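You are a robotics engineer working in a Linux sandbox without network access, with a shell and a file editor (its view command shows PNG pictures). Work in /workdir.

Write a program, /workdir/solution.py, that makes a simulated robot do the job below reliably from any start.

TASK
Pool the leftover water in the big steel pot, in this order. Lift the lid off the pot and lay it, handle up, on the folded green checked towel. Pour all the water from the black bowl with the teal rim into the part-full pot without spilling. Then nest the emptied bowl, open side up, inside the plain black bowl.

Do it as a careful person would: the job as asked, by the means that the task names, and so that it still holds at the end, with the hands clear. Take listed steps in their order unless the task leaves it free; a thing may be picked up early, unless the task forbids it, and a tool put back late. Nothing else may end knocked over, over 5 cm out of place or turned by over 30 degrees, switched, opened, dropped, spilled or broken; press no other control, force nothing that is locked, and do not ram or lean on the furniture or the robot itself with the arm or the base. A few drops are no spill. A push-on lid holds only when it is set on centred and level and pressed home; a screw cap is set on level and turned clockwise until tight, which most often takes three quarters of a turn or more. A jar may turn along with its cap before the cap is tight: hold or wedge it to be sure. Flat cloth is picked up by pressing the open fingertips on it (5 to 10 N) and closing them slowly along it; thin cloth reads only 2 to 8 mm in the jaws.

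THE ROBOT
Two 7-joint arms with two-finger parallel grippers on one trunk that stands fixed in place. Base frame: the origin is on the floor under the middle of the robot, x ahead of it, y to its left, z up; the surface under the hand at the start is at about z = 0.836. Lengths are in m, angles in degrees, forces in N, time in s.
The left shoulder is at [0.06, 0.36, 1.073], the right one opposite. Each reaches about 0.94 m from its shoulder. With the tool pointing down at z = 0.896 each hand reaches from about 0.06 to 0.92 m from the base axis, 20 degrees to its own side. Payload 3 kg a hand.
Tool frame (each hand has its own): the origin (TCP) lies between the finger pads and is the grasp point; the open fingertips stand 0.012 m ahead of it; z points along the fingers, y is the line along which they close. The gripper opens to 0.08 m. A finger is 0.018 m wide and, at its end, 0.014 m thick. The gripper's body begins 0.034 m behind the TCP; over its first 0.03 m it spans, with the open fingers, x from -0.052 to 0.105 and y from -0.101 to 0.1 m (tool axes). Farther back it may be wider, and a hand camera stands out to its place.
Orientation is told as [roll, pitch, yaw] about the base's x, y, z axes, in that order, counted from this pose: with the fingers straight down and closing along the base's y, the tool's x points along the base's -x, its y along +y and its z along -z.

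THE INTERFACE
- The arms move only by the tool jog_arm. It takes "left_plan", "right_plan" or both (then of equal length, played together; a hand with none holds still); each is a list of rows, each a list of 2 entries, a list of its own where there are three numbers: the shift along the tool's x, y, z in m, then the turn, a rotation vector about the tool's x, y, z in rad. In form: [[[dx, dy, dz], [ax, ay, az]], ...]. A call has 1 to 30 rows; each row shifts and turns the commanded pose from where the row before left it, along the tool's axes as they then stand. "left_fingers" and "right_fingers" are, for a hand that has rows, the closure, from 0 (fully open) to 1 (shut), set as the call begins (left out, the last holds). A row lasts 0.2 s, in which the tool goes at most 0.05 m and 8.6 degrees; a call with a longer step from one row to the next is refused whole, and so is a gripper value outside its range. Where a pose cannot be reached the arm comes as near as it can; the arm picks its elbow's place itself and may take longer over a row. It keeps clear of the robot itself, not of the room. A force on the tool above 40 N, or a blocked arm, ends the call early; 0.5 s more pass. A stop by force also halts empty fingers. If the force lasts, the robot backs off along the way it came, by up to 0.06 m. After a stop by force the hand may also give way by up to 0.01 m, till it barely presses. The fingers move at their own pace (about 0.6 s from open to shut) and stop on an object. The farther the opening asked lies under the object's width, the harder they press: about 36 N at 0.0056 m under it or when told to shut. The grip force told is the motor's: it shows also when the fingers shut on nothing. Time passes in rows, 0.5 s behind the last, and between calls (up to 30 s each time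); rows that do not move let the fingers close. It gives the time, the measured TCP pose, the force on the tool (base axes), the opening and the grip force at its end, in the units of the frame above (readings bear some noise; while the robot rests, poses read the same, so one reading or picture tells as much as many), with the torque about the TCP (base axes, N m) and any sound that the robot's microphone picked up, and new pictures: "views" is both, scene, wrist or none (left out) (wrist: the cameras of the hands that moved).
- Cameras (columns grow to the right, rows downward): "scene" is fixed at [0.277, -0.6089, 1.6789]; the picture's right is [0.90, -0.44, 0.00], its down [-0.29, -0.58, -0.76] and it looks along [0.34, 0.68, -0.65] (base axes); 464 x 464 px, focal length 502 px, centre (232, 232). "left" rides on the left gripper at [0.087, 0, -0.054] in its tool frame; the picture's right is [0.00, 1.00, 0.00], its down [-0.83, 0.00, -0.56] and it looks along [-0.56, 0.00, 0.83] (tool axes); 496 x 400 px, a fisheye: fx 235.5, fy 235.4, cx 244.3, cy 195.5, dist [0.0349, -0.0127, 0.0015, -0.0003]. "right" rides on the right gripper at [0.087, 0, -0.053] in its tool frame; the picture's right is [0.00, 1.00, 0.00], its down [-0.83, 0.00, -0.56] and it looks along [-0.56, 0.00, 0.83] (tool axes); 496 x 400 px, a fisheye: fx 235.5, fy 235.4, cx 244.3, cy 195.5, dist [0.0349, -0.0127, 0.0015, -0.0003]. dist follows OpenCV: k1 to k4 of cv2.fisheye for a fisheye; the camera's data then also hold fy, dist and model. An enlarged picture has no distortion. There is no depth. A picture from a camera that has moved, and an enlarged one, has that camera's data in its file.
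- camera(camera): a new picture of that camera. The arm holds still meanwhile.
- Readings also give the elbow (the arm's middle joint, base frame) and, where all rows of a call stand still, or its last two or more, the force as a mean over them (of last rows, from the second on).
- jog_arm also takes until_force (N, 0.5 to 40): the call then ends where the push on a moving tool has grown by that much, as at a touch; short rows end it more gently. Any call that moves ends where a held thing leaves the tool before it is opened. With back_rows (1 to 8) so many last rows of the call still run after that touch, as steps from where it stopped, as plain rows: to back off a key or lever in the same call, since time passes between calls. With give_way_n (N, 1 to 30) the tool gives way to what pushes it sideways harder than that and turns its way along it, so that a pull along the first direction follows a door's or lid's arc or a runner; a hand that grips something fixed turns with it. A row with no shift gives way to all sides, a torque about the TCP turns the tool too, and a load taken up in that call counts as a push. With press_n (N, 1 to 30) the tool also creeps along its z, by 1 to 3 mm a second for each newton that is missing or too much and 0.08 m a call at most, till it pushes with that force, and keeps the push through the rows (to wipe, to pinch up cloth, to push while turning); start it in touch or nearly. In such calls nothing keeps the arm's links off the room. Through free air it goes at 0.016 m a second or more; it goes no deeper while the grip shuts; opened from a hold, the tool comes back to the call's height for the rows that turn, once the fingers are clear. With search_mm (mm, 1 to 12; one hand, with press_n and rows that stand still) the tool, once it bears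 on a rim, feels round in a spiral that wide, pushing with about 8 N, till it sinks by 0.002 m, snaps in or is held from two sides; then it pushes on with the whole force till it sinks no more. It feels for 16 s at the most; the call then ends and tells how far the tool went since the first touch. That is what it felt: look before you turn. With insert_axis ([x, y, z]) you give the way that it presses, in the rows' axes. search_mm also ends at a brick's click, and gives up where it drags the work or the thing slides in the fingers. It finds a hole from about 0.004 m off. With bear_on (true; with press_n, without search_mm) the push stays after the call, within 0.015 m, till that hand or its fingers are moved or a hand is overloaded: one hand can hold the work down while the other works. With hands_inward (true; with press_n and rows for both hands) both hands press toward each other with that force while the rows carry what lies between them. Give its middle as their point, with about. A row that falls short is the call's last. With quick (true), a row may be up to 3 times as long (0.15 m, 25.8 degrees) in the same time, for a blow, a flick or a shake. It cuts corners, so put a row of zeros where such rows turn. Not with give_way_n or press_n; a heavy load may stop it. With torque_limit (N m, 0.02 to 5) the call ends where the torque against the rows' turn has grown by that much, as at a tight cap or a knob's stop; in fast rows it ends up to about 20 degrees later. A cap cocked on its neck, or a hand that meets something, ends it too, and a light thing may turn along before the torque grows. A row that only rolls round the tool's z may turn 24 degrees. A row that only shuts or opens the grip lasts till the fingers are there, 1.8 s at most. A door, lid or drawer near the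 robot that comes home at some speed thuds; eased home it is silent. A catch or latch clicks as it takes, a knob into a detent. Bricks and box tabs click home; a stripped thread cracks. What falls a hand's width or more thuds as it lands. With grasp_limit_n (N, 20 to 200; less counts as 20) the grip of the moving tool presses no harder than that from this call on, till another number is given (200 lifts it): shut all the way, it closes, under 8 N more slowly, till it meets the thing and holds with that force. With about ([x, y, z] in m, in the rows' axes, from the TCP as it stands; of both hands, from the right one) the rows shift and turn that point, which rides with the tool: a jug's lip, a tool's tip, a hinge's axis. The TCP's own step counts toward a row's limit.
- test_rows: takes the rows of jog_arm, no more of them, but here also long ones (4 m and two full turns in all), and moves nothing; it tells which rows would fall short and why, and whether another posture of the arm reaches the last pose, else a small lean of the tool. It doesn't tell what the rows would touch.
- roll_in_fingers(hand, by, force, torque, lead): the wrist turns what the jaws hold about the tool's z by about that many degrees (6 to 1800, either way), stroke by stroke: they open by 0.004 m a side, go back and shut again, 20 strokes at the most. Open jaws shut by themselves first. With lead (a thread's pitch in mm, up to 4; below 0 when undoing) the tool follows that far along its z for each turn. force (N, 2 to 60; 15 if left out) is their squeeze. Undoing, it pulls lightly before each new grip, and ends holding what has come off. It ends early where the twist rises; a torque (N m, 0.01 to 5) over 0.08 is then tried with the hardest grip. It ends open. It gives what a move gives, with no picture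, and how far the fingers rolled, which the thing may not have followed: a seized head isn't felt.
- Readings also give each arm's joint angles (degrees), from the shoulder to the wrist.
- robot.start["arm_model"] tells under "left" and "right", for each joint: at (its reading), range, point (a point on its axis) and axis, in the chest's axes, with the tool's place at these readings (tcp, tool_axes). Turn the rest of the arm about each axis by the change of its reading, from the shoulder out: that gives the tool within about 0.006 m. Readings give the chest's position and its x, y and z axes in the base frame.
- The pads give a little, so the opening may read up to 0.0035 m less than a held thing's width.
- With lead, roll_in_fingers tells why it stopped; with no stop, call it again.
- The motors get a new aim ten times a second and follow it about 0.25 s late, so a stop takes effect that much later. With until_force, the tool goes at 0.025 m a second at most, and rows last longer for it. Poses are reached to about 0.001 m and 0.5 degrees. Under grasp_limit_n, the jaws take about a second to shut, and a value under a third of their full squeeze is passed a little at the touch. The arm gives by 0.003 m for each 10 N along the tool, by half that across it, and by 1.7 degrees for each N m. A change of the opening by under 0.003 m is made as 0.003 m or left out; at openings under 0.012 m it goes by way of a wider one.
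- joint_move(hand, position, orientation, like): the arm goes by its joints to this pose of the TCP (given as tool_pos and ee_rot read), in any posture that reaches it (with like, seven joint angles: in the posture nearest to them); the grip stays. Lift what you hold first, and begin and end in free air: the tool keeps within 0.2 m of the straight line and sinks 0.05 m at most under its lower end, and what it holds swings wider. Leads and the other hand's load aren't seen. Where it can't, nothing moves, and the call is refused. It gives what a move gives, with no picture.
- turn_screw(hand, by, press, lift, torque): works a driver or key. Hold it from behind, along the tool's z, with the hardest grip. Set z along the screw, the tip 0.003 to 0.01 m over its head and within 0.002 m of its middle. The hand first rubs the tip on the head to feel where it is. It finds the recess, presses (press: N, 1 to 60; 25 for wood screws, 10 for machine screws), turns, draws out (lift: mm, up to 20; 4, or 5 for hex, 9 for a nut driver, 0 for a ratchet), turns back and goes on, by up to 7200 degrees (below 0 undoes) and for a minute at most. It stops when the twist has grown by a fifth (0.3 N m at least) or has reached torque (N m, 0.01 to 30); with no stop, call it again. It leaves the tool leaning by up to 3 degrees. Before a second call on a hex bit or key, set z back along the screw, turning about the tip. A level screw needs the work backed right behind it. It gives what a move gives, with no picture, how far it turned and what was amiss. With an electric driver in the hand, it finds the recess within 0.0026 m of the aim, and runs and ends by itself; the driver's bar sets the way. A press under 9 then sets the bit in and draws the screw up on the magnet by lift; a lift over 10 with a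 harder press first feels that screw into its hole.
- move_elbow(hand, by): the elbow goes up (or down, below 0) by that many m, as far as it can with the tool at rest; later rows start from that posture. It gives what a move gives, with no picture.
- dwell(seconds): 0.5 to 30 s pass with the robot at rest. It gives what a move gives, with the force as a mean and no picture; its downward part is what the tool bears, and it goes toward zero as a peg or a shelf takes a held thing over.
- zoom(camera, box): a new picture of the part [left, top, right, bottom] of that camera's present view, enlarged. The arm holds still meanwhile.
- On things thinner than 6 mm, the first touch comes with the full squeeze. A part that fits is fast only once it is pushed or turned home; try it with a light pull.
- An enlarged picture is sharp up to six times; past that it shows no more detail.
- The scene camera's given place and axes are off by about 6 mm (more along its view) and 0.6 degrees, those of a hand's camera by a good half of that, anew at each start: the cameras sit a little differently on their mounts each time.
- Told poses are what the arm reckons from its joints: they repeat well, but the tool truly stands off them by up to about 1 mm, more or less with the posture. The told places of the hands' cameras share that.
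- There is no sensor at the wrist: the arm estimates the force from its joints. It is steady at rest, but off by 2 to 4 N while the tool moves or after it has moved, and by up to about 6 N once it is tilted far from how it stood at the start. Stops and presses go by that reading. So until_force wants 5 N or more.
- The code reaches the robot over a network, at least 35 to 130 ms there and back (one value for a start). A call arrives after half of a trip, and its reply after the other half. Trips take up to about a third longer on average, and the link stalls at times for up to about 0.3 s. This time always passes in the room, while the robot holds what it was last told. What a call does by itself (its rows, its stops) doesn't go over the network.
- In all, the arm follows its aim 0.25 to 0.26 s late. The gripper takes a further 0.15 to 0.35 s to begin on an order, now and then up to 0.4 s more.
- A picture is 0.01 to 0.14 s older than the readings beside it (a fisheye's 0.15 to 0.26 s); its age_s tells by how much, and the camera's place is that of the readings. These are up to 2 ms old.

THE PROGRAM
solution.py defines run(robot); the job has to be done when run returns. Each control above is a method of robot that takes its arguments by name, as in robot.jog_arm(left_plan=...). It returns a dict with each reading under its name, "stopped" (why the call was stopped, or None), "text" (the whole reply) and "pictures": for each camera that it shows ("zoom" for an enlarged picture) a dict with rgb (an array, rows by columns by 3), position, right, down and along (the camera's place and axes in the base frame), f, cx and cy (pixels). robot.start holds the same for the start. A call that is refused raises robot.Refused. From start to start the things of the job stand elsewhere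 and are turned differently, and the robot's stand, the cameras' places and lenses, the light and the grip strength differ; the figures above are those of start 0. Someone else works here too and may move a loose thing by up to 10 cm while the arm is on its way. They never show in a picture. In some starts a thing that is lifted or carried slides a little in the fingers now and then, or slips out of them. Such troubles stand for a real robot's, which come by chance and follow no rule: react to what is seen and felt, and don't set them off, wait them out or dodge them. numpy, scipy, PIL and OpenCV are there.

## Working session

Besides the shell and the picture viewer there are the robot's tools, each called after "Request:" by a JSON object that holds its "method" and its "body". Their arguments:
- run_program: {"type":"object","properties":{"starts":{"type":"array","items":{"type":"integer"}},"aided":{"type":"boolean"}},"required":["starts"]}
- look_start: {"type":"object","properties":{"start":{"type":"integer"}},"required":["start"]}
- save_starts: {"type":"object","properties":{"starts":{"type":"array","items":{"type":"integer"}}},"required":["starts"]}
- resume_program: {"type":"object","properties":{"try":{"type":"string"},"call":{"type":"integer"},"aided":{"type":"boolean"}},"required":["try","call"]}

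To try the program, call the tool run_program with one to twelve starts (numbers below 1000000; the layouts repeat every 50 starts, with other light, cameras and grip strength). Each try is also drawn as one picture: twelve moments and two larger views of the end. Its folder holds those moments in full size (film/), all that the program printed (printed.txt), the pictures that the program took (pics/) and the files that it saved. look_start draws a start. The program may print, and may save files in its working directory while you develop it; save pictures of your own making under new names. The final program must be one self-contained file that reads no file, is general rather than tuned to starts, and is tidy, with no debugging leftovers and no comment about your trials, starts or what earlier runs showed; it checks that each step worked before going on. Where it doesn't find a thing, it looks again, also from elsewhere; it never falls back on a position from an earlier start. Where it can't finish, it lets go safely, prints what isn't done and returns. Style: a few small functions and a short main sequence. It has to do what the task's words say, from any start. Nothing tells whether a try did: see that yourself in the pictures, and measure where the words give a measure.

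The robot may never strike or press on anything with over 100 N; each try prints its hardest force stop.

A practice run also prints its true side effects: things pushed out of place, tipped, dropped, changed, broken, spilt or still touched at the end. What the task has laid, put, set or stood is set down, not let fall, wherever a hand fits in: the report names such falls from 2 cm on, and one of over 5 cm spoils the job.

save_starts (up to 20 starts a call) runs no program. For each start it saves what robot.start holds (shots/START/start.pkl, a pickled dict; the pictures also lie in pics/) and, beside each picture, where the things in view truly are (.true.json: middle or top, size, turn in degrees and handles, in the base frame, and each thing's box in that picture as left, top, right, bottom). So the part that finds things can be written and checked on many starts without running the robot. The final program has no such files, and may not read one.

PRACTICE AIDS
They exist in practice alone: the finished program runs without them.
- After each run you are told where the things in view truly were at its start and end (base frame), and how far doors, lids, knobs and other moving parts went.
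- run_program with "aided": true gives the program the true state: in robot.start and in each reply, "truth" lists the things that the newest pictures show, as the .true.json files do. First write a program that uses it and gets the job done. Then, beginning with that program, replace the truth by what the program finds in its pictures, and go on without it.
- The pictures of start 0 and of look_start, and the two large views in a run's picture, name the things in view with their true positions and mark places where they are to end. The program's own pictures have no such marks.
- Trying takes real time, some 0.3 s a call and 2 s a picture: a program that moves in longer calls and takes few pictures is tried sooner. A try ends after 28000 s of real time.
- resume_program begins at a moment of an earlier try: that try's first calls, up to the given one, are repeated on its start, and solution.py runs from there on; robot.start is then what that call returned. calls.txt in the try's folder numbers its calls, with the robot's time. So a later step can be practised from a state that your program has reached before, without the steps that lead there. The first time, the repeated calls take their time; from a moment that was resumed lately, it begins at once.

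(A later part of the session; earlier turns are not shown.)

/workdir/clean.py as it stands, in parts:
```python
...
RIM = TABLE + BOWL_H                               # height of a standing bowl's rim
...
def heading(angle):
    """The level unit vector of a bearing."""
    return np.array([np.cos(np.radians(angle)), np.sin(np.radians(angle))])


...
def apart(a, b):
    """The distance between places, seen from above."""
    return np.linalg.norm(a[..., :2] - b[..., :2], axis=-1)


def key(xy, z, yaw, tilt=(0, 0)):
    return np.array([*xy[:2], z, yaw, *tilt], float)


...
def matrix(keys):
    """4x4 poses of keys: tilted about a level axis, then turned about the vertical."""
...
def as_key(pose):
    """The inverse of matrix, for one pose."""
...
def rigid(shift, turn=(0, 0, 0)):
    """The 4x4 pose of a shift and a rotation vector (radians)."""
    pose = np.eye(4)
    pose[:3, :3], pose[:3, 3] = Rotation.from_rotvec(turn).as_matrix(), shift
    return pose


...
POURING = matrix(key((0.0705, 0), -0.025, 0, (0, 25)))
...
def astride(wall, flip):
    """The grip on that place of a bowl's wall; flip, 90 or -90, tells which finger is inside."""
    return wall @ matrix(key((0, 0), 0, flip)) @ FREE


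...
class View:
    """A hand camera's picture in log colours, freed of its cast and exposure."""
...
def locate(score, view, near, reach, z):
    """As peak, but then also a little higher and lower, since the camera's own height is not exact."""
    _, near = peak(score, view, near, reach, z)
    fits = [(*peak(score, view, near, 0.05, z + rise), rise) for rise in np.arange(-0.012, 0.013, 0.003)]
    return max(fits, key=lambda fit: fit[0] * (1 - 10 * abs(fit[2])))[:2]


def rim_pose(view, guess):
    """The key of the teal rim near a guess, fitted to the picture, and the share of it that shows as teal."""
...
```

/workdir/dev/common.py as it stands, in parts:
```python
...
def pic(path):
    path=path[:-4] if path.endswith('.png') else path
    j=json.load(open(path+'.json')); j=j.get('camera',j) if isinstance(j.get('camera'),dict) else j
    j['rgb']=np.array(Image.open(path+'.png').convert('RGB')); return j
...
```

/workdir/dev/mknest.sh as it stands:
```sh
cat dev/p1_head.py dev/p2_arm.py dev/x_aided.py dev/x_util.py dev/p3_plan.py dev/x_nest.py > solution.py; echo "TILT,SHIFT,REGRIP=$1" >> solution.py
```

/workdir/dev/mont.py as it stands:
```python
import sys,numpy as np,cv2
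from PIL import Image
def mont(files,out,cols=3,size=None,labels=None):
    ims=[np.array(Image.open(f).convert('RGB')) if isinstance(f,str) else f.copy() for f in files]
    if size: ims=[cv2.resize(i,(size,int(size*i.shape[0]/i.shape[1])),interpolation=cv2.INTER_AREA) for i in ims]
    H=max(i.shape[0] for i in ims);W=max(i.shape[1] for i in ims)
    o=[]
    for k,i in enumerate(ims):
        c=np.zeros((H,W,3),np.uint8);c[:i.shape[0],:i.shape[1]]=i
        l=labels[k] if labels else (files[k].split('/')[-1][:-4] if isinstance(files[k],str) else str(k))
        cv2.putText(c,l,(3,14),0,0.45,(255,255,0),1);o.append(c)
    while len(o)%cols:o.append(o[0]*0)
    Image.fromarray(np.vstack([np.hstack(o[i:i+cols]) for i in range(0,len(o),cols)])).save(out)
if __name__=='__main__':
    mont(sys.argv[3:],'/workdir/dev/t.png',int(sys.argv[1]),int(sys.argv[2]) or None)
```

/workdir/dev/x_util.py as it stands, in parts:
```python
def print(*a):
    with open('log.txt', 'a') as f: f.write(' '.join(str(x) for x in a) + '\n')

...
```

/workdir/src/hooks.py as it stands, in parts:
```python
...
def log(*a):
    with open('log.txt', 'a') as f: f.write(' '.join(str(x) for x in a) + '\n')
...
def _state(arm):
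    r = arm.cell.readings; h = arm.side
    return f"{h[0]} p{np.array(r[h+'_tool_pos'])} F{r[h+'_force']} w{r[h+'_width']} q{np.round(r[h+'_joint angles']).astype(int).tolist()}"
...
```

```bash
cd /workdir; cat dev/t_end.py; python3 dev/t_end.py '049'; cp dev/t.png dev/t049.png; python3 dev/t_end.py '050'; cp dev/t.png dev/t050.png; cat runs/050_start242/calls.txt | cut -c1-200 | sed -n 40,100p; cat runs/050_start242/printed.txt; ls runs/050_start242 runs/050_start242/film
```

```text
import sys, glob, re
sys.path.insert(0,'/workdir'); sys.path.insert(0,'/workdir/dev')
from clean import *
from common import pic
from mont import mont
ims, labs = [], []
for d in sorted(glob.glob(f'/workdir/runs/{sys.argv[1]}_start*'), key=lambda s: int(s.split('start')[-1])):
    f = sorted(glob.glob(d + '/pics/*t.png'))[-1]; p = pic(f)
    p = {k: np.array(v) if isinstance(v, list) else v for k, v in p.items()}
    v = View(p); c = p['position'] + p['along'] * (RIM - p['position'][2]) / p['along'][2]
    _, xy = peak(score_teal, v, c, 0.12, RIM + 0.01)
    k, s = rim_pose(v, key(xy, RIM + 0.01, 0)); u = v.project(k[:3])[0].astype(int)
    ims.append(cv2.resize(p['rgb'][u[1]-55:u[1]+55, u[0]-65:u[0]+65], None, fx=2.3, fy=2.3, interpolation=cv2.INTER_CUBIC)); labs.append('%s t%.0f' % (d.split('_')[-1], np.hypot(*k[4:])))
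mont(ims, '/workdir/dev/t.png', 6, None, labs)
40 120.9 s jog_arm
41 124.0 s jog_arm
42 124.1 s camera
43 129.0 s jog_arm
44 133.3 s jog_arm
45 133.4 s camera
46 135.1 s jog_arm
47 141.4 s jog_arm
48 144.0 s dwell
49 148.5 s jog_arm
50 148.6 s camera
51 152.7 s jog_arm
52 152.7 s camera
53 155.4 s jog_arm
54 155.4 s camera
55 157.5 s jog_arm
56 159.8 s jog_arm
57 161.3 s jog_arm
58 162.2 s jog_arm
59 163.2 s jog_arm
60 163.2 s camera
61 166.1 s jog_arm
62 167.6 s jog_arm
63 169.0 s jog_arm
64 171.6 s jog_arm
65 173.3 s jog_arm
66 177.4 s jog_arm
67 177.4 s camera
68 184.0 s jog_arm
69 185.0 s jog_arm
70 186.6 s jog_arm
71 186.6 s camera
72 186.7 s camera
73 187.8 s jog_arm
74 190.1 s jog_arm
75 190.1 s camera
76 193.5 s jog_arm
77 193.6 s camera
78 212.8 s jog_arm
79 212.8 s camera
80 225.2 s jog_arm
81 225.3 s camera
82 238.5 s jog_arm
83 238.6 s camera
84 255.4 s jog_arm
85 255.4 s camera
86 262.1 s jog_arm
87 263.2 s jog_arm
88 263.9 s jog_arm
89 264.0 s camera
90 264.0 s camera
91 265.1 s jog_arm
92 267.3 s jog_arm
93 267.4 s camera
94 270.8 s jog_arm
95 270.9 s camera
96 294.9 s jog_arm
97 294.9 s camera
98 310.1 s jog_arm
99 310.1 s camera
100 324.5 s jog_arm
Setback: the bowl does not sit level in the black one
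Setback: the bowl does not sit level in the black one
Setback: the bowl does not sit level in the black one
Setback: the bowl does not sit level in the black one
Setback: the bowl does not sit level in the black one
Setback: the bowl does not sit level in the black one
runs/050_start242:
calls.txt
film
film.png
pics
printed.txt
solution.py

runs/050_start242/film:
00_0s.png
01_50s.png
02_72s.png
03_97s.png
04_119s.png
05_161s.png
06_213s.png
07_271s.png
08_346s.png
09_466s.png
10_554s.png
11_688s.png
```

```bash
cd /workdir; cat dev/t_242.py; cat mk.sh; cat sm.sh; ls src dev
```

```text
import sys, glob
sys.path.insert(0,'/workdir'); sys.path.insert(0,'/workdir/dev')
from clean import *
from common import pic
from mont import mont
np.set_printoptions(precision=3, suppress=True)
def V(n):
    p = pic(f'/workdir/runs/050_start242/pics/{n}_left.png'); return View({k: np.array(v) if isinstance(v, list) else v for k, v in p.items()})
CAM = np.eye(4); CAM[:3, :3] = np.array([[0, 1, 0], [-.83, 0, -.56], [-.56, 0, .83]]).T; CAM[:3, 3] = [0.087, 0, -0.054]
def tool(v):
    T = np.eye(4); T[:3, :3] = v.axes.T; T[:3, 3] = v.camera['position']; T = T @ np.linalg.inv(CAM)
    T[:3, :3] = Rotation.from_matrix(T[:3, :3]).as_matrix(); return T
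b = np.array([0.333, 0.3]); ims = []
for n in ('060', '066', '069', '071', '078'):
    v = V(n); T = tool(v); best_ = None
    for flip in (-90, 90):
        g = astride(POURING, flip); g = rigid([0, 0, 0.016]) @ g if n == '078' else g
        k = as_key(T @ np.linalg.inv(g))
        if np.hypot(*k[4:]) < 25: r = rim_pose(v, k); print(n, 'tcp', T[:3, 3], 'nominal', k, 'fit', r[0], '%.2f' % r[1])
    im = v.camera['rgb'].copy()
    for u in v.project(circle(r[0], BOWL_R - 0.0015, -0.003, 60))[0]: cv2.circle(im, tuple(int(x) for x in u), 1, (255, 0, 0), -1)
    for u in v.project(circle(key(b, RIM, 0), BOWL_R, 0, 60))[0]: cv2.circle(im, tuple(int(x) for x in u), 1, (255, 255, 0), -1)
    ims.append(im)
    if n in ('069', '071'): print('   black', locate(score_black, v, b, 0.13, RIM))
print(rim_pose(V('086'), key(b, RIM + 0.01, 0)))
mont(ims[3:], '/workdir/dev/t.png', 2, 496, ['071', '078'])
cd /workdir; cat src/[1-6]_*.py > solution.py; cp solution.py clean.py
[ "$1" = dev ] && cat src/hooks.py $2 >> solution.py
python3 -m py_compile solution.py && wc -l solution.py
# summary of a run: bash sm.sh 024
for d in $(ls -d /workdir/runs/$1_start* | sort -V); do echo "== ${d##*/}"; grep -E "${2:-FAILED|!|poor|plan_carry|DONE nest}" $d/log.txt | cut -c1-${3:-200}; done
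dev:
clean_033.py
common.py
e1.py
e2.py
e3.py
e4.py
e5.py
e6.py
e7.py
final_037.py
final_045.py
l0.png
lg.sh
lib0.py
mknest.sh
mkpour.sh
mont.py
old
p1_head.py
p1b_eyes.py
p2_arm.py
p3_plan.py
r0.png
s0.png
s1.png
s2.png
sheet.py
src_032
src_037
sub.py
t.png
t049.png
t050.png
t2.png
t_242.py
t_61.py
t_blk.py
t_disc.py
t_end.py
t_eyes.py
t_f2.py
t_fall.py
t_final.py
t_find.py
t_find2.py
t_fit.py
t_gap.py
t_gap2.py
t_gate.py
t_hov.py
t_lay.py
t_lid.py
t_mask.py
t_ov.py
t_p11.py
t_plan.py
t_plan2.py
t_plan3.py
t_plan4.py
t_plan5.py
t_pot.py
t_pot2.py
t_reg.py
t_reg2.py
t_rim.py
t_teal.py
t_tub.py
t_vals.py
t_wall.py
x_aided.py
x_deep.py
x_nest.py
x_pour.py
x_run.py
x_run_full.py
x_t.py
x_two.py
x_two2.py
x_two3.py
x_util.py

src:
1_head.py
2_eyes.py
3_arm.py
4_find.py
5_plan.py
6_steps.py
askew.py
drop.py
drop_only.py
faults.py
hooks.py
lid_only.py
probe.py
```

View /workdir/dev/t049.png

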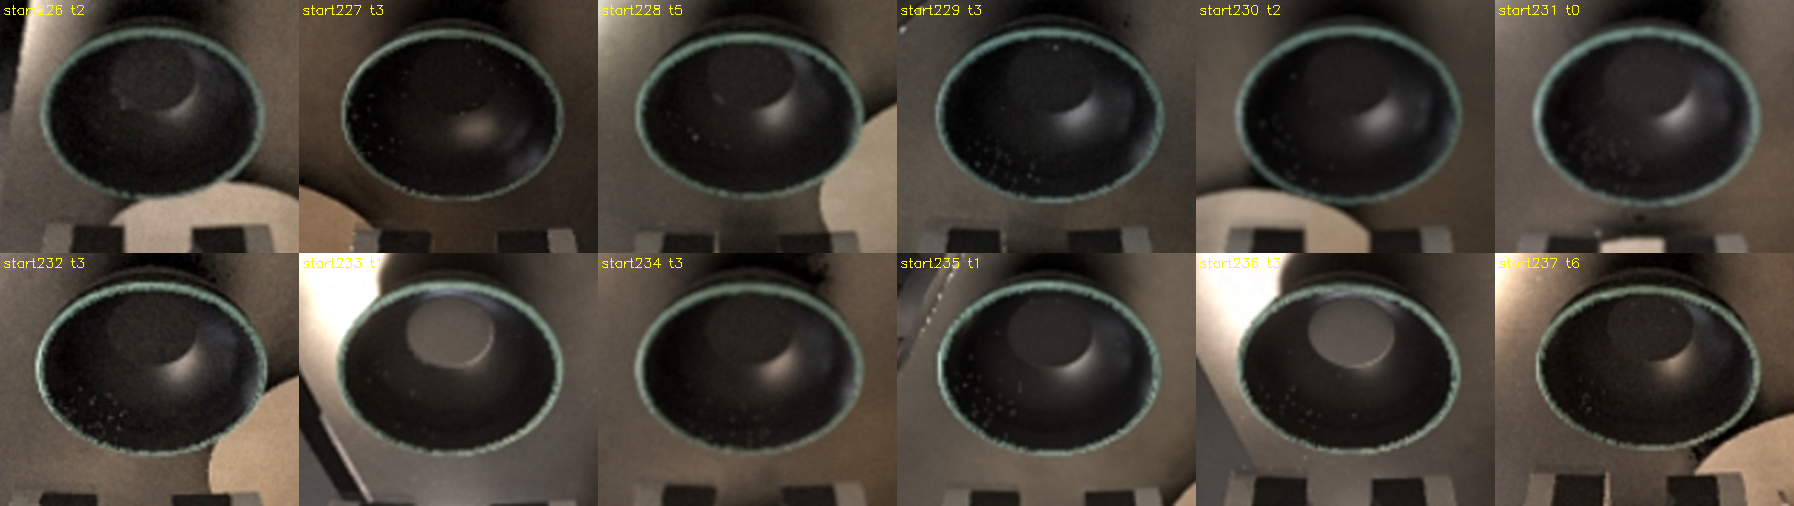

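View /workdir/dev/t050.png

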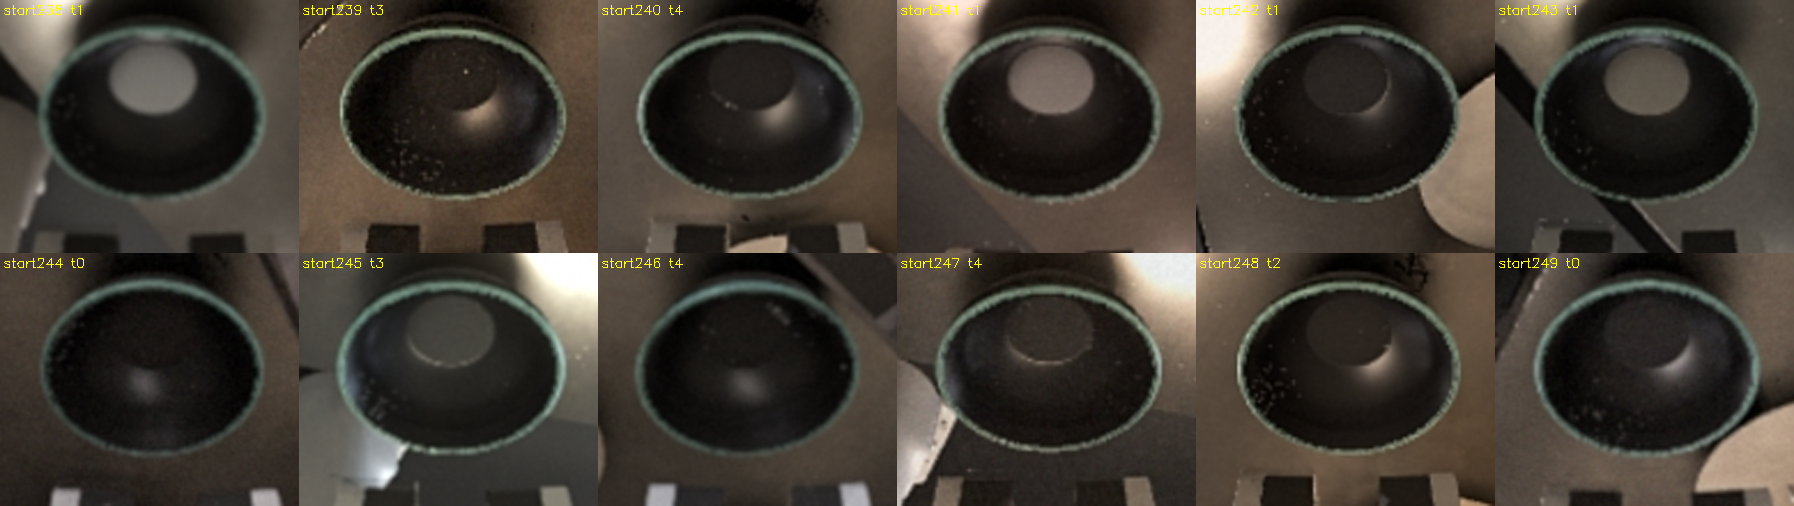

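View /workdir/runs/050_start242/film.png

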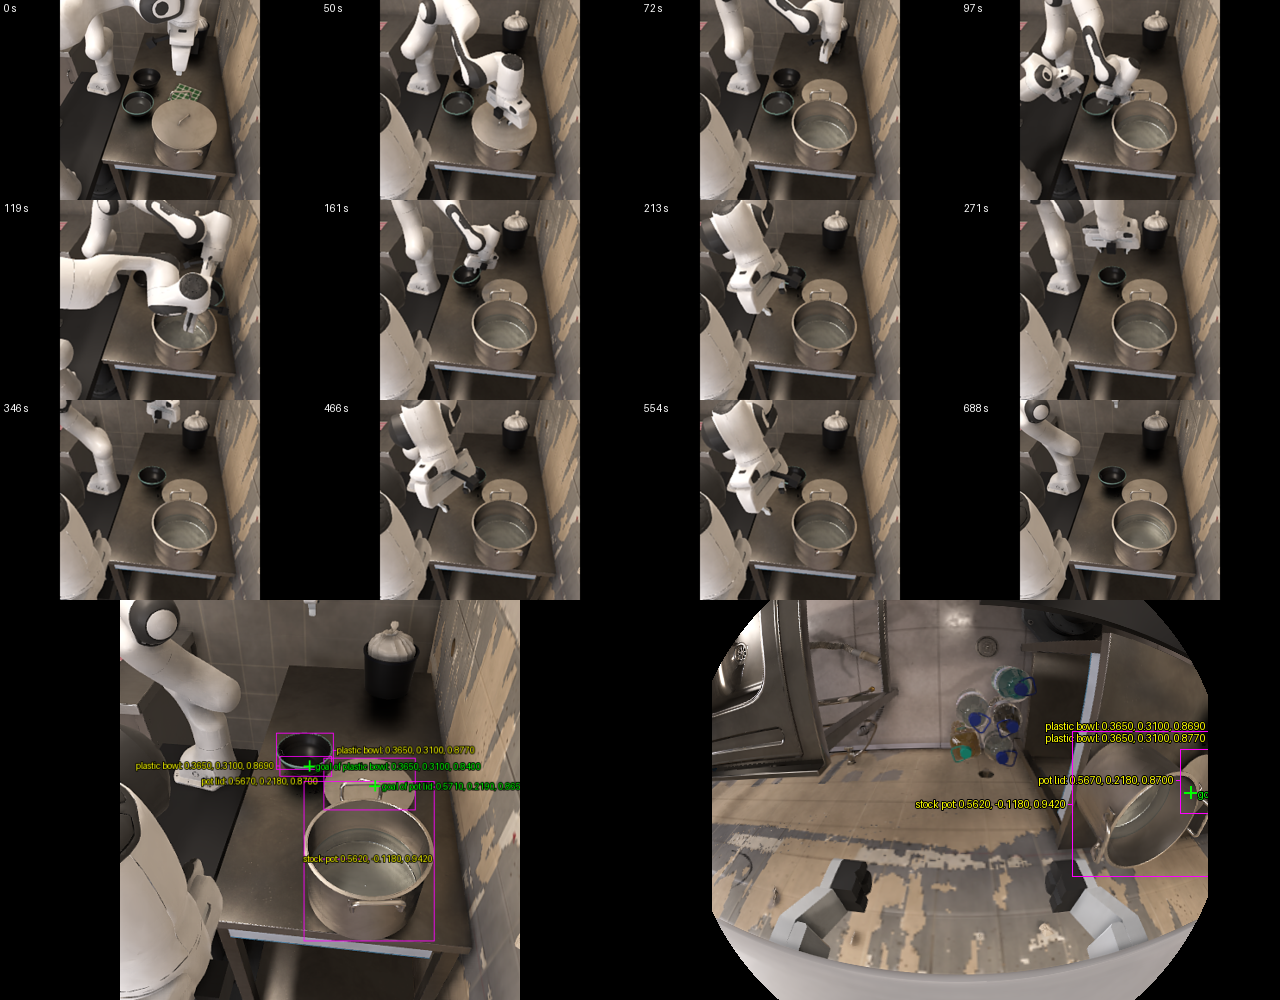

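```bash
cd /workdir; cat src/hooks.py; cat src/askew.py; cat src/probe.py; ls runs/050_start242/pics | head -80 | tr '\n' ' '
```

```text
# ================= dev hooks
import time as _time
_t0 = _time.time()
def log(*a):
    with open('log.txt', 'a') as f: f.write(' '.join(str(x) for x in a) + '\n')
np.set_printoptions(precision=3, suppress=True, linewidth=200)
TRUE = {}
def _absorb(truth):
    bowls = []
    for o in truth or []:
        n = o['name']
        if n == 'black bowl': TRUE['blacktop'] = np.array(o['top'])
    for o in truth or []:
        n = o['name']
        if 'centre' not in o: continue
        if n == 'pot lid': TRUE['lid'] = o
        elif n == 'stock pot': TRUE['pot'] = o
        elif n == 'folded tea towel': TRUE['towel'] = o
        elif n == 'plastic bowl':
            isb = 'blacktop' in TRUE and np.linalg.norm(np.array(o['centre'][:2]) - TRUE['blacktop'][:2]) < 0.02 and o['centre'][2] < 0.8735
            TRUE['black bowl' if isb else 'teal bowl'] = o
def _txt(n):
    o = TRUE.get(n)
    return f"{n.split()[0]} {o['centre']} t{o['tilt']}" if o else ''
_call = Cell.call
def call(self, name, **a):
    r = _call(self, name, **a); self.n = getattr(self, 'n', 0) + 1
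    if self.n == 1: _absorb(self.robot.start.get('truth'))
    _absorb(r.get('truth'))
    notes = [l[:150] for l in r['text'].split('\n') if 'sound' in l or 'short' in l]
    if (r['stopped'] and 'as much as was asked' not in r['stopped']) or notes: log('   !', self.n, name, (r['stopped'] or '')[:150], notes)
    return r
Cell.call = call
def _state(arm):
    r = arm.cell.readings; h = arm.side
    return f"{h[0]} p{np.array(r[h+'_tool_pos'])} F{r[h+'_force']} w{r[h+'_width']} q{np.round(r[h+'_joint angles']).astype(int).tolist()}"
_locate = locate
_fits = []
def locate(*a, **k):
    r = _locate(*a, **k); _fits.append(r); return r
_notice = notice
def notice(cell, name, views, *a, **k):
    del _fits[:]; ok = _notice(cell, name, views, *a, **k)
    o = TRUE.get('lid' if name == 'pot' and 'lid' not in cell.places else name)
    b = max(_fits, key=lambda f: f[0]); e = np.round(1000 * (b[1] - o['centre'][:2])) if o else ''
    log('  see', cell.n, name, bool(ok), np.round([f[0] for f in _fits], 2), b[1], 'err', e, 'handle %.0f/%s' % (cell.handle, o and o['yaw']) if name in ('pot', 'lid') else '')
    return ok
_rim = rim_pose
def rim_pose(view, guess):
    r = _rim(view, guess); log('  rim', r[0], '%.2f' % r[1], 'off', (r[0] - guess) * [1000, 1000, 1000, 0, 1, 1] // 1, _txt('teal bowl'), _txt('black bowl')); return r
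def _wrap(name, show):
    f = globals()[name]
    def g(*a, **k):
        t = _time.time()
        try: r = f(*a, **k)
        except Failed as e:
            log('FAILED in', name, e); raise
        show(r, _time.time() - t, *a, **k); return r
    g.__name__ = name; globals()[name] = g
def _hs(tag):
    def show(r, t, hold, *a, **k):
        for arm in hold: log(tag, arm.cell.n, _state(arm))
    return show
for _n in ('close_on', 'lower', 'release'): _wrap(_n, _hs(_n))
_wrap('plan_lid', lambda r, t, *a: log('plan_lid', [x.side for x in r[0]], as_key(list(r[0].values())[0] @ FREE)[4:], r[1], r[2], '%.1fs' % t))
_wrap('plan_carry', lambda r, t, *a: log('plan_carry %.2f' % rate(r[0], [r[1]], ['teal bowl'])[0], [round(g[1, 0]) for g in r[0].values()], r[1][0], r[1][-1], '%.1fs' % t))
_wrap('plan_nest', lambda r, t, *a: log('plan_nest', r))
_wrap('survey', lambda r, t, cell: log('survey', cell.n, 'wall %.0f %.3f' % (bearing(cell.wall[0]), cell.wall[1] - cell.wall[0] @ cell.places['pot']), '%.0fs' % t))
for _n in ('lay_lid', 'pour_water', 'nest_bowl'):
    _wrap(_n, lambda r, t, cell, n=_n: log('DONE', n, cell.n, 'clock', cell.readings['clock'], '%.0fs' % t, *map(_txt, ('lid', 'towel', 'teal bowl', 'black bowl'))))
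_best = best
def best(hold, ways, skip=(), cost=0, from_here=False):
    r = _best(hold, ways, skip, cost, from_here)
    if from_here and len(r[1]) > 1 and r[0] < 0.3: log('  poor travel %.2f' % r[0], r[1][0], r[1][len(r[1]) // 2], r[1][-1])
    return r
def _show_lid(r, t, *a):
    o = TRUE.get('lid'); k = r[0]
    log('lid_pose %.2f' % r[1], k, 'tilt %.0f' % np.hypot(*k[4:]), *([o['tilt'], 'err', np.round(1000 * ((matrix(k) @ [0, 0, LID_BAR - 0.001, 1])[:3] - o['handles'][0]))] if o else []), '%.1fs' % t)
_wrap('lid_pose', _show_lid)
_seat = seat
_seated = []
def seat(cell, arm):
    if _seated: return _seat(cell, arm)
    _seated.append(1); rng = np.random.default_rng()
    s = gauge(cell, look(arm)); t = rng.uniform(13, 24); a = rng.uniform(-40, 40)
    move(cell.hold, [key(cell.places['black bowl'], RIM + 0.022 + 0.0004 * t, s[3], t * heading(-90 + a))], speed=0.03)
    release(cell.hold, 0.012); rise(arm); log('ASKEW %.0f %.0f' % (t, a))
def run(robot):
    cell = Cell(robot); survey(cell)
    left = cell.arms[0]
    print('wall', cell.wall, 'pot', cell.places['pot'])
    hold = {left: matrix(key((0, 0), 0, 0, (0, -40))) @ FREE}
    set_jaws([left], 0)
    x0 = cell.wall[1]
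    for z in (0.875, 0.93):
        travel(hold, key((x0 - 0.06, 0.5), 1.0, 0))
        move(hold, [key((x0 - 0.04, 0.5), z, 0)], speed=0.05)
        move(hold, [key((x0 + 0.06, 0.5), z, 0)], speed=0.015, until_force=6)
        print(z, left.reading('tool_pos'), left.reading('force'), cell.readings['stopped'])
        move(hold, [key((x0 - 0.06, 0.5), z, 0)], speed=0.05)
000_left.json 000_left.png 000_right.json 000_right.png 000_scene.json 000_scene.png 001_left.json 001_left.png 002_right.json 002_right.png 006_left.json 006_left.png 008_left.json 008_left.png 014_left.json 014_left.png 029_left.json 029_left.png 034_left.json 034_left.png 037_left.json 037_left.png 056_right.json 056_right.png 060_left.json 060_left.png 066_left.json 066_left.png 069_left.json 069_left.png 071_left.json 071_left.png 078_left.json 078_left.png 086_left.json 086_left.png 091_left.json 091_left.png 092_right.json 092_right.png 095_left.json 095_left.png 097_left.json 097_left.png 100_left.json 100_left.png 103_left.json 103_left.png 106_left.json 106_left.png 109_left.json 109_left.png 113_left.json 113_left.png 114_right.json 114_right.png 117_left.json 117_left.png 120_left.json 120_left.png 123_left.json 123_left.png 125_left.json 125_left.png 128_left.json 128_left.png 131_left.json 131_left.png 135_left.json 135_left.png 136_right.json 136_right.png 139_left.json 139_left.png 141_left.json 141_left.png 144_left.json 144_left.png 146_left.json 146_left.png 
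```

```bash
cd /workdir; cat > src/watch.py <<'EOF'
_jog = jog
_watching = []
def jog(arms, rows, closure=None, **options):
    r = _jog(arms, rows, closure, **options)
    if _watching:
        cell = arms[0].cell
        t = cell.robot.camera(camera='scene').get('truth') or []
        b = [(o['centre'], o['tilt']) for o in t if o['name'] == 'plastic bowl']
        log('    jog', cell.n, _state(arms[0]), 'stop' if r else '', b)
    return r
_hover = hover_over_black
def hover_over_black(cell, arm):
    r = _hover(cell, arm); _watching.append(1); log('black', cell.places['black bowl'], 'yaw', r); return r
_seat0 = seat
def seat(cell, arm):
    log('seat'); _seat0(cell, arm); del _watching[:]
def persist(cell, step): return step(cell)
EOF
bash mk.sh dev src/watch.py
```

```text
1173 solution.py
```

Request:
{"method": "run_program", "body": {"starts": [242], "aided": true}}

```text
start 242: the program ran to its end; ended at 213 s after 95 calls; force stops 0; side effects: none; picture: runs/051_start242/film.png
truly, at the start (base frame, m): pot lid middle [0.562, -0.118, 1.026], turned -130.0 degrees; folded tea towel middle [0.571, 0.219, 0.844], turned 158.0 degrees; plastic bowl middle [0.32, 0.08, 0.869], turned -90.0 degrees; stock pot middle [0.562, -0.118, 0.942], turned -82.0 degrees; black bowl top [0.333, 0.3, 0.84], turned -137.0 degrees
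truly, at the end (base frame, m): pot lid middle [0.571, 0.217, 0.87], turned -15.0 degrees; plastic bowl middle [0.324, 0.294, 0.877], turned -70.0 degrees; stock pot middle [0.562, -0.118, 0.942], turned -82.0 degrees; black bowl top [0.325, 0.295, 0.84], turned -137.0 degrees
```

```bash
cd /workdir; wc -l solution.py; cut -c1-260 runs/051_start242/log.txt | tail -45
```

```text
1173 solution.py
survey 7 wall 1 0.254 34s
plan_lid ['left'] [ 0. -0.] [   0.554   -0.116    1.009 -132.653    0.       0.   ] [  0.566   0.218   0.853 -15.      0.      0.   ] 2.8s
  see 11 pot True [0.64] [ 0.564 -0.115] err [2. 3.] handle 47/-130.0
close_on 14 l p[ 0.565 -0.115  1.035] F[-0.6, -0.1, 1.3] w0.0062 q[20, 30, 30, 85, -16, 68, -82]
lower 18 l p[0.567 0.218 0.881] F[-0.2, 0.2, -1.2] w0.0062 q[4, 14, 12, 132, -5, 34, 4]
release 20 l p[0.566 0.218 0.942] F[-0.7, -0.1, -1.1] w0.0402 q[3, 7, 12, 131, -2, 42, 2]
  see 22 lid True [0.89] [0.567 0.215] err [-4. -2.] handle -18/-15.0
  see 22 towel False [0.] [0.548 0.2  ] err [-23. -19.] 
DONE lay_lid 22 clock 68.0 71s lid [0.571, 0.217, 0.87] t0 towel [0.571, 0.219, 0.844] t0 teal [0.32, 0.08, 0.869] t0 black [0.333, 0.3, 0.869] t0
plan_carry 0.09 [1, -1] [ 0.318  0.076  0.901 15.     0.     0.   ] [ 0.623 -0.057  1.137 75.    -0.    -0.   ] 3.4s
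  see 26 teal bowl True [0.79] [0.318 0.083] err [-2.  3.] 
  see 28 teal bowl True [0.66] [0.318 0.081] err [-2.  1.] 
close_on 31 l p[0.385 0.1   0.877] F[0.7, 0.3, 2.8] w0.0046 q[17, 7, 15, 141, 21, 51, -58]
close_on 36 r p[0.245 0.06  0.884] F[1.5, -1.3, 1.6] w0.0062 q[-27, -23, 97, 153, -44, 8, 14]
release 41 r p[ 0.592 -0.173  1.187] F[2.4, 2.1, -1.5] w0.0302 q[82, -22, -62, 120, 12, 51, -153]
  see 42 pot True [0.49] [ 0.568 -0.128] err [  6. -10.] handle -18/-82.0
  rim [ 0.622 -0.062  1.129 75.     1.147 -4.665] 0.51 off [-1. -6. -8.  0.  1. -5.] teal [0.626, -0.054, 1.099] t8 black [0.333, 0.3, 0.869] t0
  rim [ 0.627 -0.072  1.135 75.013  1.904  1.774] 0.56 off [ 0. -3. -3.  0.  1.  1.] teal [0.631, -0.064, 1.107] t3 black [0.333, 0.3, 0.869] t0
DONE pour_water 50 clock 146.5 224s lid [0.571, 0.217, 0.87] t0 towel [0.571, 0.219, 0.844] t0 teal [0.631, -0.064, 1.107] t3 black [0.333, 0.3, 0.869] t0
plan_nest 30.0
  see 52 black bowl True [0.73] [0.328 0.297] err [-5. -3.] 
  rim [ 0.325  0.295  1.013 30.045 -2.376 -0.405] 0.48 off [-3. -3.  1.  0. -3. -1.] teal [0.337, 0.3, 0.984] t5 black [0.333, 0.3, 0.869] t0
  see 54 black bowl True [0.41] [0.327 0.294] err [-6. -6.] 
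black [0.328 0.297] yaw 30.0
    jog 55 l p[0.397 0.339 0.941] F[0.4, -0.5, 1.4] w0.0043 q[0, -15, -1, 154, 11, 58, -68]  [([0.341, 0.303, 0.923], 12), ([0.333, 0.3, 0.869], 0)]
    jog 56 l p[0.398 0.339 0.912] F[2.4, 0.3, 3.5] w0.0043 q[0, -11, -1, 155, 12, 53, -70]  [([0.341, 0.304, 0.895], 12), ([0.332, 0.299, 0.871], 4)]
lower 56 l p[0.398 0.339 0.912] F[2.4, 0.3, 3.5] w0.0043 q[0, -11, -1, 155, 12, 53, -70]
    jog 57 l p[0.398 0.338 0.912] F[1.8, 1.4, 4.5] w0.0122 q[0, -11, -1, 155, 12, 52, -69]  [([0.343, 0.305, 0.892], 12), ([0.332, 0.3, 0.872], 5)]
    jog 58 l p[0.4   0.341 0.921] F[0.6, 0.4, 0.8] w0.0122 q[0, -12, -1, 155, 12, 54, -69]  [([0.342, 0.304, 0.887], 18), ([0.33, 0.298, 0.869], 0)]
release 58 l p[0.4   0.341 0.921] F[0.6, 0.4, 0.8] w0.0122 q[0, -12, -1, 155, 12, 54, -69]
    jog 59 l p[0.4   0.341 0.92 ] F[0.7, 0.1, 0.7] w0.0027 q[0, -12, -1, 155, 12, 54, -69]  [([0.338, 0.302, 0.904], 2), ([0.33, 0.298, 0.869], 0)]
seat
  rim [ 0.335  0.304  0.939 29.975 -0.802 -2.025] 0.82 off [ 5.  5. 24.  0. -1.  6.] teal [0.338, 0.302, 0.904] t2 black [0.33, 0.298, 0.869] t0
    jog 61 l p[0.391 0.334 0.909] F[0.8, 0.6, 2.2] w0.0027 q[1, -10, -1, 155, 13, 54, -69]  [([0.329, 0.295, 0.895], 0), ([0.323, 0.294, 0.873], 8)]
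    jog 62 l p[0.392 0.334 0.908] F[1.3, 0.3, 3.0] w0.0027 q[1, -10, -1, 155, 13, 54, -69] stop [([0.329, 0.295, 0.895], 0), ([0.323, 0.294, 0.873], 8)]
    jog 63 l p[0.392 0.334 0.908] F[1.3, 0.3, 3.4] w0.0127 q[1, -10, -1, 155, 13, 54, -69]  [([0.333, 0.296, 0.889], 2), ([0.324, 0.294, 0.874], 9)]
    jog 64 l p[0.41  0.344 0.964] F[0.9, 0.5, 1.2] w0.0127 q[0, -14, -2, 149, 10, 64, -68]  [([0.333, 0.298, 0.884], 11), ([0.325, 0.295, 0.869], 0)]
    jog 65 l p[0.41  0.344 1.107] F[2.3, -0.2, 1.7] w0.0127 q[0, -24, -2, 136, 9, 87, -64]  [([0.333, 0.298, 0.884], 11), ([0.325, 0.295, 0.869], 0)]
  rim [ 0.33   0.298  0.919  0.     5.394 -9.954] 1.00 off [  2.   0.   7.   0.   5. -10.] teal [0.333, 0.298, 0.884] t11 black [0.325, 0.295, 0.869] t0
  rim [  0.325   0.296   0.918  28.452  -0.398 -10.236] 0.92 off [-5. -3. -1.  0. -1.  1.] teal [0.333, 0.298, 0.884] t11 black [0.325, 0.295, 0.869] t0
close_on 74 l p[0.394 0.333 0.923] F[0.0, 0.8, 1.8] w0.0027 q[1, -15, 0, 158, 10, 50, -67]
seat
  rim [ 0.324  0.299  0.925 28.473 -0.862 -5.904] 0.83 off [-1.  2.  6.  0. -1.  4.] teal [0.329, 0.298, 0.89] t6 black [0.324, 0.295, 0.869] t0
  rim [0.328 0.298 0.911 0.    0.691 0.414] 1.00 off [0. 0. 0. 0. 0. 0.] teal [0.324, 0.294, 0.877] t0 black [0.325, 0.295, 0.869] t0
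DONE nest_bowl 82 clock 204.1 93s lid [0.571, 0.217, 0.87] t0 towel [0.571, 0.219, 0.844] t0 teal [0.324, 0.294, 0.877] t0 black [0.325, 0.295, 0.869] t0
```

```bash
cd /workdir; cat > dev/t_seat.py <<'EOF'
import sys, glob, re
sys.path.insert(0,'/workdir'); sys.path.insert(0,'/workdir/dev')
from clean import *
from common import pic
from multiprocessing import Pool
np.set_printoptions(precision=3, suppress=True, linewidth=200)
def V(f):
    p = pic(f); return View({k: np.array(v) if isinstance(v, list) else v for k, v in p.items()})
CAM = np.eye(4); CAM[:3, :3] = np.array([[0, 1, 0], [-.83, 0, -.56], [-.56, 0, .83]]).T; CAM[:3, 3] = [0.087, 0, -0.054]
def tool(v):
    T = np.eye(4); T[:3, :3] = v.axes.T; T[:3, 3] = v.camera['position']; T = T @ np.linalg.inv(CAM)
    T[:3, :3] = Rotation.from_matrix(T[:3, :3]).as_matrix(); return T
def one(d):
    fs = sorted(glob.glob(d + '/pics/*t.png')); vs = [V(f) for f in fs[-40:]]; Ts = [tool(v) for v in vs]
    # the seat view: low tool, after a view about 0.11 above the rim
    idx = [i for i in range(2, len(vs)) if Ts[i][2, 3] < 0.95 and 0.96 < Ts[i-1][2, 3] < 1.02 and Ts[i-2][2, 3] > 1.08 and apart(Ts[i][:3,3], Ts[i-1][:3,3]) < 0.03]
    if not idx: return d, 'none'
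    i = idx[-1]; out = []
    def fit(v, T, extra):
        for flip in (-90, 90):
            g = rigid([0, 0, extra]) @ astride(POURING, flip); k = as_key(T @ np.linalg.inv(g))
            if np.hypot(*k[4:]) < 28: return k, rim_pose(v, k)
        return k, (k, 0)
    k0, (p0, s0) = fit(vs[i-1], Ts[i-1], 0)
    k1, (p1, s1) = fit(vs[i], Ts[i], 0.016)
    _, b = locate(score_black, vs[i-2], k0, 0.1, RIM)
    dep0 = (np.linalg.inv(matrix(p0)) @ Ts[i-1])[:3, 3]; dep1 = (np.linalg.inv(matrix(p1)) @ Ts[i])[:3, 3]
    pe, se = rim_pose(vs[i+1], key(b, RIM + 0.01, 0))
    sh = (pe[:2] - b); u = heading(p1[3])
    return d, 'hover %.2f tilt %s dep %3.0f | seat %.2f dep %3.0f r %3.0f tilt %s z %.3f | end z %.3f tilt %2.0f shift %3.0f %3.0f | later %d' % (s0, np.round(p0[4:]), -1000*dep0[2], s1, -1000*dep1[2], 1000*np.hypot(*dep1[:2]), np.round(p1[4:]), p1[2], pe[2], np.hypot(*pe[4:]), 1000*sh@u, 1000*sh@heading(p1[3]+90), len(vs)-i-2)
if __name__ == '__main__':
    ds = sorted([d for a in sys.argv[1:] for d in glob.glob(f'/workdir/runs/{a}_start*')], key=lambda s: int(s.split('start')[-1]))
    with Pool(4) as p:
        for d, t in p.imap(one, ds): print(d.split('/')[-1], t)
EOF
nproc; time python3 dev/t_seat.py 046 047 048 049 050
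```

```text
2
048_start11 hover 0.68 tilt [-0. -1.] dep  26 | seat 0.90 dep   8 r  77 tilt [-0. -4.] z 0.928 | end z 0.921 tilt  4 shift  -6   2 | later 0
048_start13 hover 0.60 tilt [1. 0.] dep  17 | seat 0.89 dep   6 r  77 tilt [ -1. -10.] z 0.918 | end z 0.917 tilt  5 shift  -4   2 | later 0
048_start25 hover 0.63 tilt [-0.  0.] dep  20 | seat 0.75 dep   6 r  76 tilt [ 0. -9.] z 0.919 | end z 0.912 tilt  0 shift  -1  -1 | later 0
048_start29 hover 0.78 tilt [-0. -0.] dep  19 | seat 0.90 dep   0 r  79 tilt [-0. -7.] z 0.915 | end z 0.910 tilt  0 shift  -2   1 | later 0
048_start32 hover 0.53 tilt [1. 1.] dep  23 | seat 0.76 dep   6 r  82 tilt [ 1. -7.] z 0.919 | end z 0.914 tilt  4 shift   3   2 | later 0
048_start35 hover 0.63 tilt [-1. -1.] dep  16 | seat 0.81 dep  -1 r  82 tilt [-2. -8.] z 0.913 | end z 0.908 tilt  1 shift   2   2 | later 0
048_start37 hover 0.58 tilt [0. 0.] dep  22 | seat 0.80 dep  12 r  76 tilt [-1. -5.] z 0.929 | end z 0.915 tilt  3 shift  -2   3 | later 0
048_start38 hover 0.53 tilt [-1.  0.] dep  23 | seat 0.81 dep   9 r  75 tilt [-1. -6.] z 0.927 | end z 0.917 tilt  4 shift -10   3 | later 0
048_start42 hover 0.61 tilt [-0. -1.] dep  22 | seat 0.92 dep  10 r  75 tilt [ 2. -9.] z 0.924 | end z 0.919 tilt  5 shift  -5   2 | later 0
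048_start44 hover 0.83 tilt [-2. -2.] dep  16 | seat 0.93 dep   1 r  75 tilt [-4. -6.] z 0.918 | end z 0.904 tilt  1 shift  -6   2 | later 0
048_start46 hover 0.82 tilt [-1. -1.] dep  20 | seat 0.93 dep   3 r  76 tilt [ 2. -8.] z 0.919 | end z 0.915 tilt  0 shift  -1   3 | later 0
048_start47 hover 0.70 tilt [ 5. -1.] dep  16 | seat 0.82 dep   0 r  76 tilt [-1. -9.] z 0.918 | end z 0.914 tilt  1 shift  -5   1 | later 0
046_start202 hover 0.71 tilt [-1. -2.] dep  19 | seat 0.91 dep   1 r  80 tilt [ 1. -6.] z 0.917 | end z 0.911 tilt  1 shift  -3   1 | later 0
046_start203 hover 0.54 tilt [-0.  0.] dep  21 | seat 0.84 dep   7 r  76 tilt [-1. -8.] z 0.921 | end z 0.916 tilt  5 shift  -1   0 | later 0
046_start204 hover 0.60 tilt [-2. -2.] dep  18 | seat 0.92 dep   7 r  76 tilt [  1. -10.] z 0.921 | end z 0.914 tilt  1 shift  -5  -0 | later 0
046_start205 hover 0.78 tilt [0. 0.] dep  17 | seat 0.89 dep   4 r  76 tilt [-2. -9.] z 0.916 | end z 0.911 tilt  6 shift  -4  -4 | later 0
046_start206 hover 0.53 tilt [-0. -1.] dep  27 | seat 0.92 dep   7 r  80 tilt [-5. -0.] z 0.932 | end z 0.915 tilt  6 shift   1   5 | later 0
046_start207 hover 0.82 tilt [ 0. -0.] dep  27 | seat 0.90 dep  14 r  71 tilt [-0. -9.] z 0.927 | end z 0.924 tilt  4 shift   1  -8 | later 0
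046_start208 hover 0.69 tilt [-1. -0.] dep  16 | seat 0.83 dep  -4 r  81 tilt [-2. -6.] z 0.915 | end z 0.914 tilt  4 shift   2   0 | later 0
046_start209 hover 0.70 tilt [-0. -0.] dep  23 | seat 0.87 dep   6 r  77 tilt [ 2. -9.] z 0.919 | end z 0.914 tilt  3 shift  -1  -0 | later 0
046_start210 hover 0.64 tilt [-1. -1.] dep  27 | seat 0.89 dep  11 r  80 tilt [-1. -5.] z 0.928 | end z 0.919 tilt  3 shift   1   3 | later 0
046_start211 hover 0.76 tilt [-0. -0.] dep  14 | seat 0.91 dep  -6 r  76 tilt [ 1. -9.] z 0.910 | end z 0.905 tilt  2 shift   1   0 | later 0
046_start212 hover 0.69 tilt [-0. -3.] dep  30 | seat 0.83 dep   6 r  80 tilt [ 1. -7.] z 0.921 | end z 0.919 tilt  1 shift   2  -3 | later 0
046_start213 hover 0.59 tilt [-1.  3.] dep  15 | seat 0.93 dep  -0 r  81 tilt [-1. -9.] z 0.913 | end z 0.907 tilt  2 shift  -6  -3 | later 0
047_start214 hover 0.63 tilt [-0. -0.] dep  17 | seat 0.86 dep   2 r  79 tilt [-0. -7.] z 0.916 | end z 0.912 tilt  1 shift   1  -4 | later 0
047_start215 hover 0.55 tilt [-3. -2.] dep  22 | seat 0.89 dep   6 r  79 tilt [ 1. -9.] z 0.919 | end z 0.912 tilt  1 shift  -6   5 | later 0
047_start216 hover 0.91 tilt [0. 0.] dep  17 | seat 0.93 dep   8 r  79 tilt [-1. -9.] z 0.921 | end z 0.913 tilt  1 shift   1   1 | later 0
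047_start217 hover 0.63 tilt [2. 3.] dep  22 | seat 0.77 dep  16 r  71 tilt [-1. -3.] z 0.935 | end z 0.920 tilt  9 shift  -7   4 | later 0
047_start218 hover 0.62 tilt [-0.  0.] dep  24 | seat 0.93 dep   8 r  78 tilt [ 1. -8.] z 0.922 | end z 0.914 tilt  0 shift  -4   1 | later 0
047_start219 hover 0.43 tilt [2. 1.] dep  32 | seat 0.76 dep  17 r  79 tilt [-1. -9.] z 0.929 | end z 0.924 tilt  3 shift   1   3 | later 0
047_start220 hover 0.62 tilt [-0.  0.] dep  19 | seat 0.86 dep   4 r  79 tilt [-2. -7.] z 0.918 | end z 0.910 tilt  3 shift  -9   3 | later 0
047_start221 hover 0.65 tilt [1. 1.] dep  22 | seat 0.82 dep   6 r  73 tilt [-3. -8.] z 0.920 | end z 0.916 tilt  0 shift  -8  -1 | later 0
047_start222 hover 0.51 tilt [-0.  0.] dep  22 | seat 0.80 dep  -9 r  83 tilt [ 3. -2.] z 0.911 | end z 0.904 tilt  1 shift  -5  -1 | later 0
047_start223 hover 0.66 tilt [-0. -0.] dep  22 | seat 0.82 dep   6 r  77 tilt [-2. -9.] z 0.920 | end z 0.915 tilt  2 shift  -4   0 | later 0
047_start224 hover 0.64 tilt [-1. -0.] dep  18 | seat 0.77 dep   7 r  75 tilt [ 4. -5.] z 0.924 | end z 0.912 tilt  6 shift  -7   3 | later 0
047_start225 hover 0.63 tilt [2. 1.] dep  15 | seat 0.88 dep  -5 r  82 tilt [-3. -7.] z 0.914 | end z 0.909 tilt  1 shift  -2   7 | later 0
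049_start226 hover 0.69 tilt [-0.  0.] dep  13 | seat 0.89 dep  -5 r  80 tilt [-0. -7.] z 0.913 | end z 0.910 tilt  2 shift   2  -3 | later 0
049_start227 hover 0.65 tilt [-1. -1.] dep  20 | seat 0.91 dep   1 r  78 tilt [-1. -8.] z 0.915 | end z 0.914 tilt  3 shift  -1   0 | later 0
049_start228 hover 0.66 tilt [0. 0.] dep  21 | seat 0.84 dep   9 r  78 tilt [-1. -9.] z 0.922 | end z 0.918 tilt  5 shift  -3   4 | later 0
049_start229 hover 0.64 tilt [-1. -1.] dep  22 | seat 0.93 dep   8 r  80 tilt [-2. -7.] z 0.923 | end z 0.917 tilt  3 shift   3   3 | later 0
049_start230 hover 0.59 tilt [1. 2.] dep  19 | seat 0.85 dep  -3 r  83 tilt [ 0. -5.] z 0.914 | end z 0.910 tilt  2 shift   2   2 | later 0
049_start231 hover 0.44 tilt [-1. -2.] dep  31 | seat 0.91 dep   7 r  80 tilt [-3. -6.] z 0.922 | end z 0.908 tilt  0 shift   2   1 | later 0
049_start232 hover 0.57 tilt [ 1. -0.] dep  29 | seat 0.84 dep  13 r  77 tilt [-1. -8.] z 0.926 | end z 0.922 tilt  3 shift   7  -3 | later 0
049_start233 hover 0.58 tilt [ 0. -0.] dep  31 | seat 0.82 dep  11 r  73 tilt [ 2. -8.] z 0.926 | end z 0.920 tilt  1 shift  -4  -9 | later 0
049_start234 hover 0.57 tilt [-0.  1.] dep  21 | seat 0.84 dep   7 r  76 tilt [-0. -9.] z 0.921 | end z 0.915 tilt  3 shift   0  -2 | later 0
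049_start235 hover 0.67 tilt [0. 0.] dep  15 | seat 0.90 dep  -2 r  80 tilt [-2. -8.] z 0.915 | end z 0.909 tilt  1 shift  -4   4 | later 0
049_start236 hover 0.78 tilt [-0. -0.] dep  20 | seat 0.87 dep  11 r  78 tilt [-1. -9.] z 0.919 | end z 0.913 tilt  3 shift  -5   3 | later 0
049_start237 hover 0.57 tilt [-2. -1.] dep  20 | seat 0.78 dep   7 r  80 tilt [-1. -4.] z 0.926 | end z 0.913 tilt  6 shift   0   6 | later 0
050_start238 hover 0.70 tilt [-1. -3.] dep  29 | seat 0.87 dep   4 r  78 tilt [ 2. -7.] z 0.921 | end z 0.916 tilt  1 shift  -0   1 | later 0
050_start239 hover 0.55 tilt [2. 1.] dep  17 | seat 0.83 dep   6 r  80 tilt [ -0. -10.] z 0.918 | end z 0.916 tilt  3 shift   0   3 | later 0
050_start240 hover 0.61 tilt [-1.  2.] dep  17 | seat 0.84 dep   4 r  77 tilt [-1. -9.] z 0.916 | end z 0.913 tilt  4 shift  -5   2 | later 0
050_start241 hover 0.82 tilt [ 0. -0.] dep  20 | seat 0.86 dep   7 r  78 tilt [-3. -8.] z 0.920 | end z 0.917 tilt  1 shift  -7   6 | later 0
050_start242 none
050_start243 hover 0.55 tilt [-4.  2.] dep  22 | seat 0.80 dep   6 r  77 tilt [-2. -9.] z 0.919 | end z 0.913 tilt  1 shift  -1   2 | later 0
050_start244 hover 0.82 tilt [-1. -0.] dep  23 | seat 0.93 dep   9 r  75 tilt [-1. -7.] z 0.924 | end z 0.914 tilt  0 shift  -7   2 | later 0
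050_start245 hover 0.48 tilt [-1.  0.] dep  23 | seat 0.76 dep   3 r  78 tilt [ 3. -6.] z 0.920 | end z 0.916 tilt  3 shift   3  -1 | later 0
050_start246 hover 0.78 tilt [1. 1.] dep  19 | seat 0.90 dep   5 r  80 tilt [ 1. -9.] z 0.915 | end z 0.911 tilt  4 shift   0  -3 | later 0
050_start247 hover 0.52 tilt [3. 1.] dep  15 | seat 0.79 dep   3 r  81 tilt [-1. -6.] z 0.921 | end z 0.915 tilt  4 shift  -2   4 | later 0
050_start248 hover 0.64 tilt [-1.  1.] dep  15 | seat 0.87 dep -10 r  83 tilt [-1. -4.] z 0.911 | end z 0.908 tilt  2 shift   1   4 | later 0
050_start249 hover 0.69 tilt [ 0. -0.] dep  22 | seat 0.90 dep   3 r  76 tilt [-2. -8.] z 0.919 | end z 0.914 tilt  0 shift  -1  -0 | later 0
real	0m51.944s
user	1m40.416s
sys	0m1.260s
```

```bash
cd /workdir; ls shots | tr '\n' ' '; grep -n "pkl\|arm_model" dev/x_*.py dev/mknest.sh | head; sed -n 1,12p runs/050_start242/calls.txt | cut -c1-200
```

```text
0 1 10 11 12 13 14 15 16 17 18 19 2 20 21 22 23 24 25 26 27 28 29 3 30 31 32 33 34 35 36 37 38 39 4 5 6 7 8 9 1 0.1 s camera
2 0.1 s camera
3 4.4 s jog_arm
4 6.2 s jog_arm
5 6.3 s camera
6 9.7 s jog_arm
7 9.8 s camera
8 39.0 s jog_arm
9 40.3 s jog_arm
10 45.0 s jog_arm
11 45.0 s camera
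12 47.1 s jog_arm
```

Request:
{"method": "save_starts", "body": {"starts": [242]}}

```text
shots/242: start.pkl, pics/000_scene.true.json, pics/000_right.true.json, pics/000_left.true.json
```

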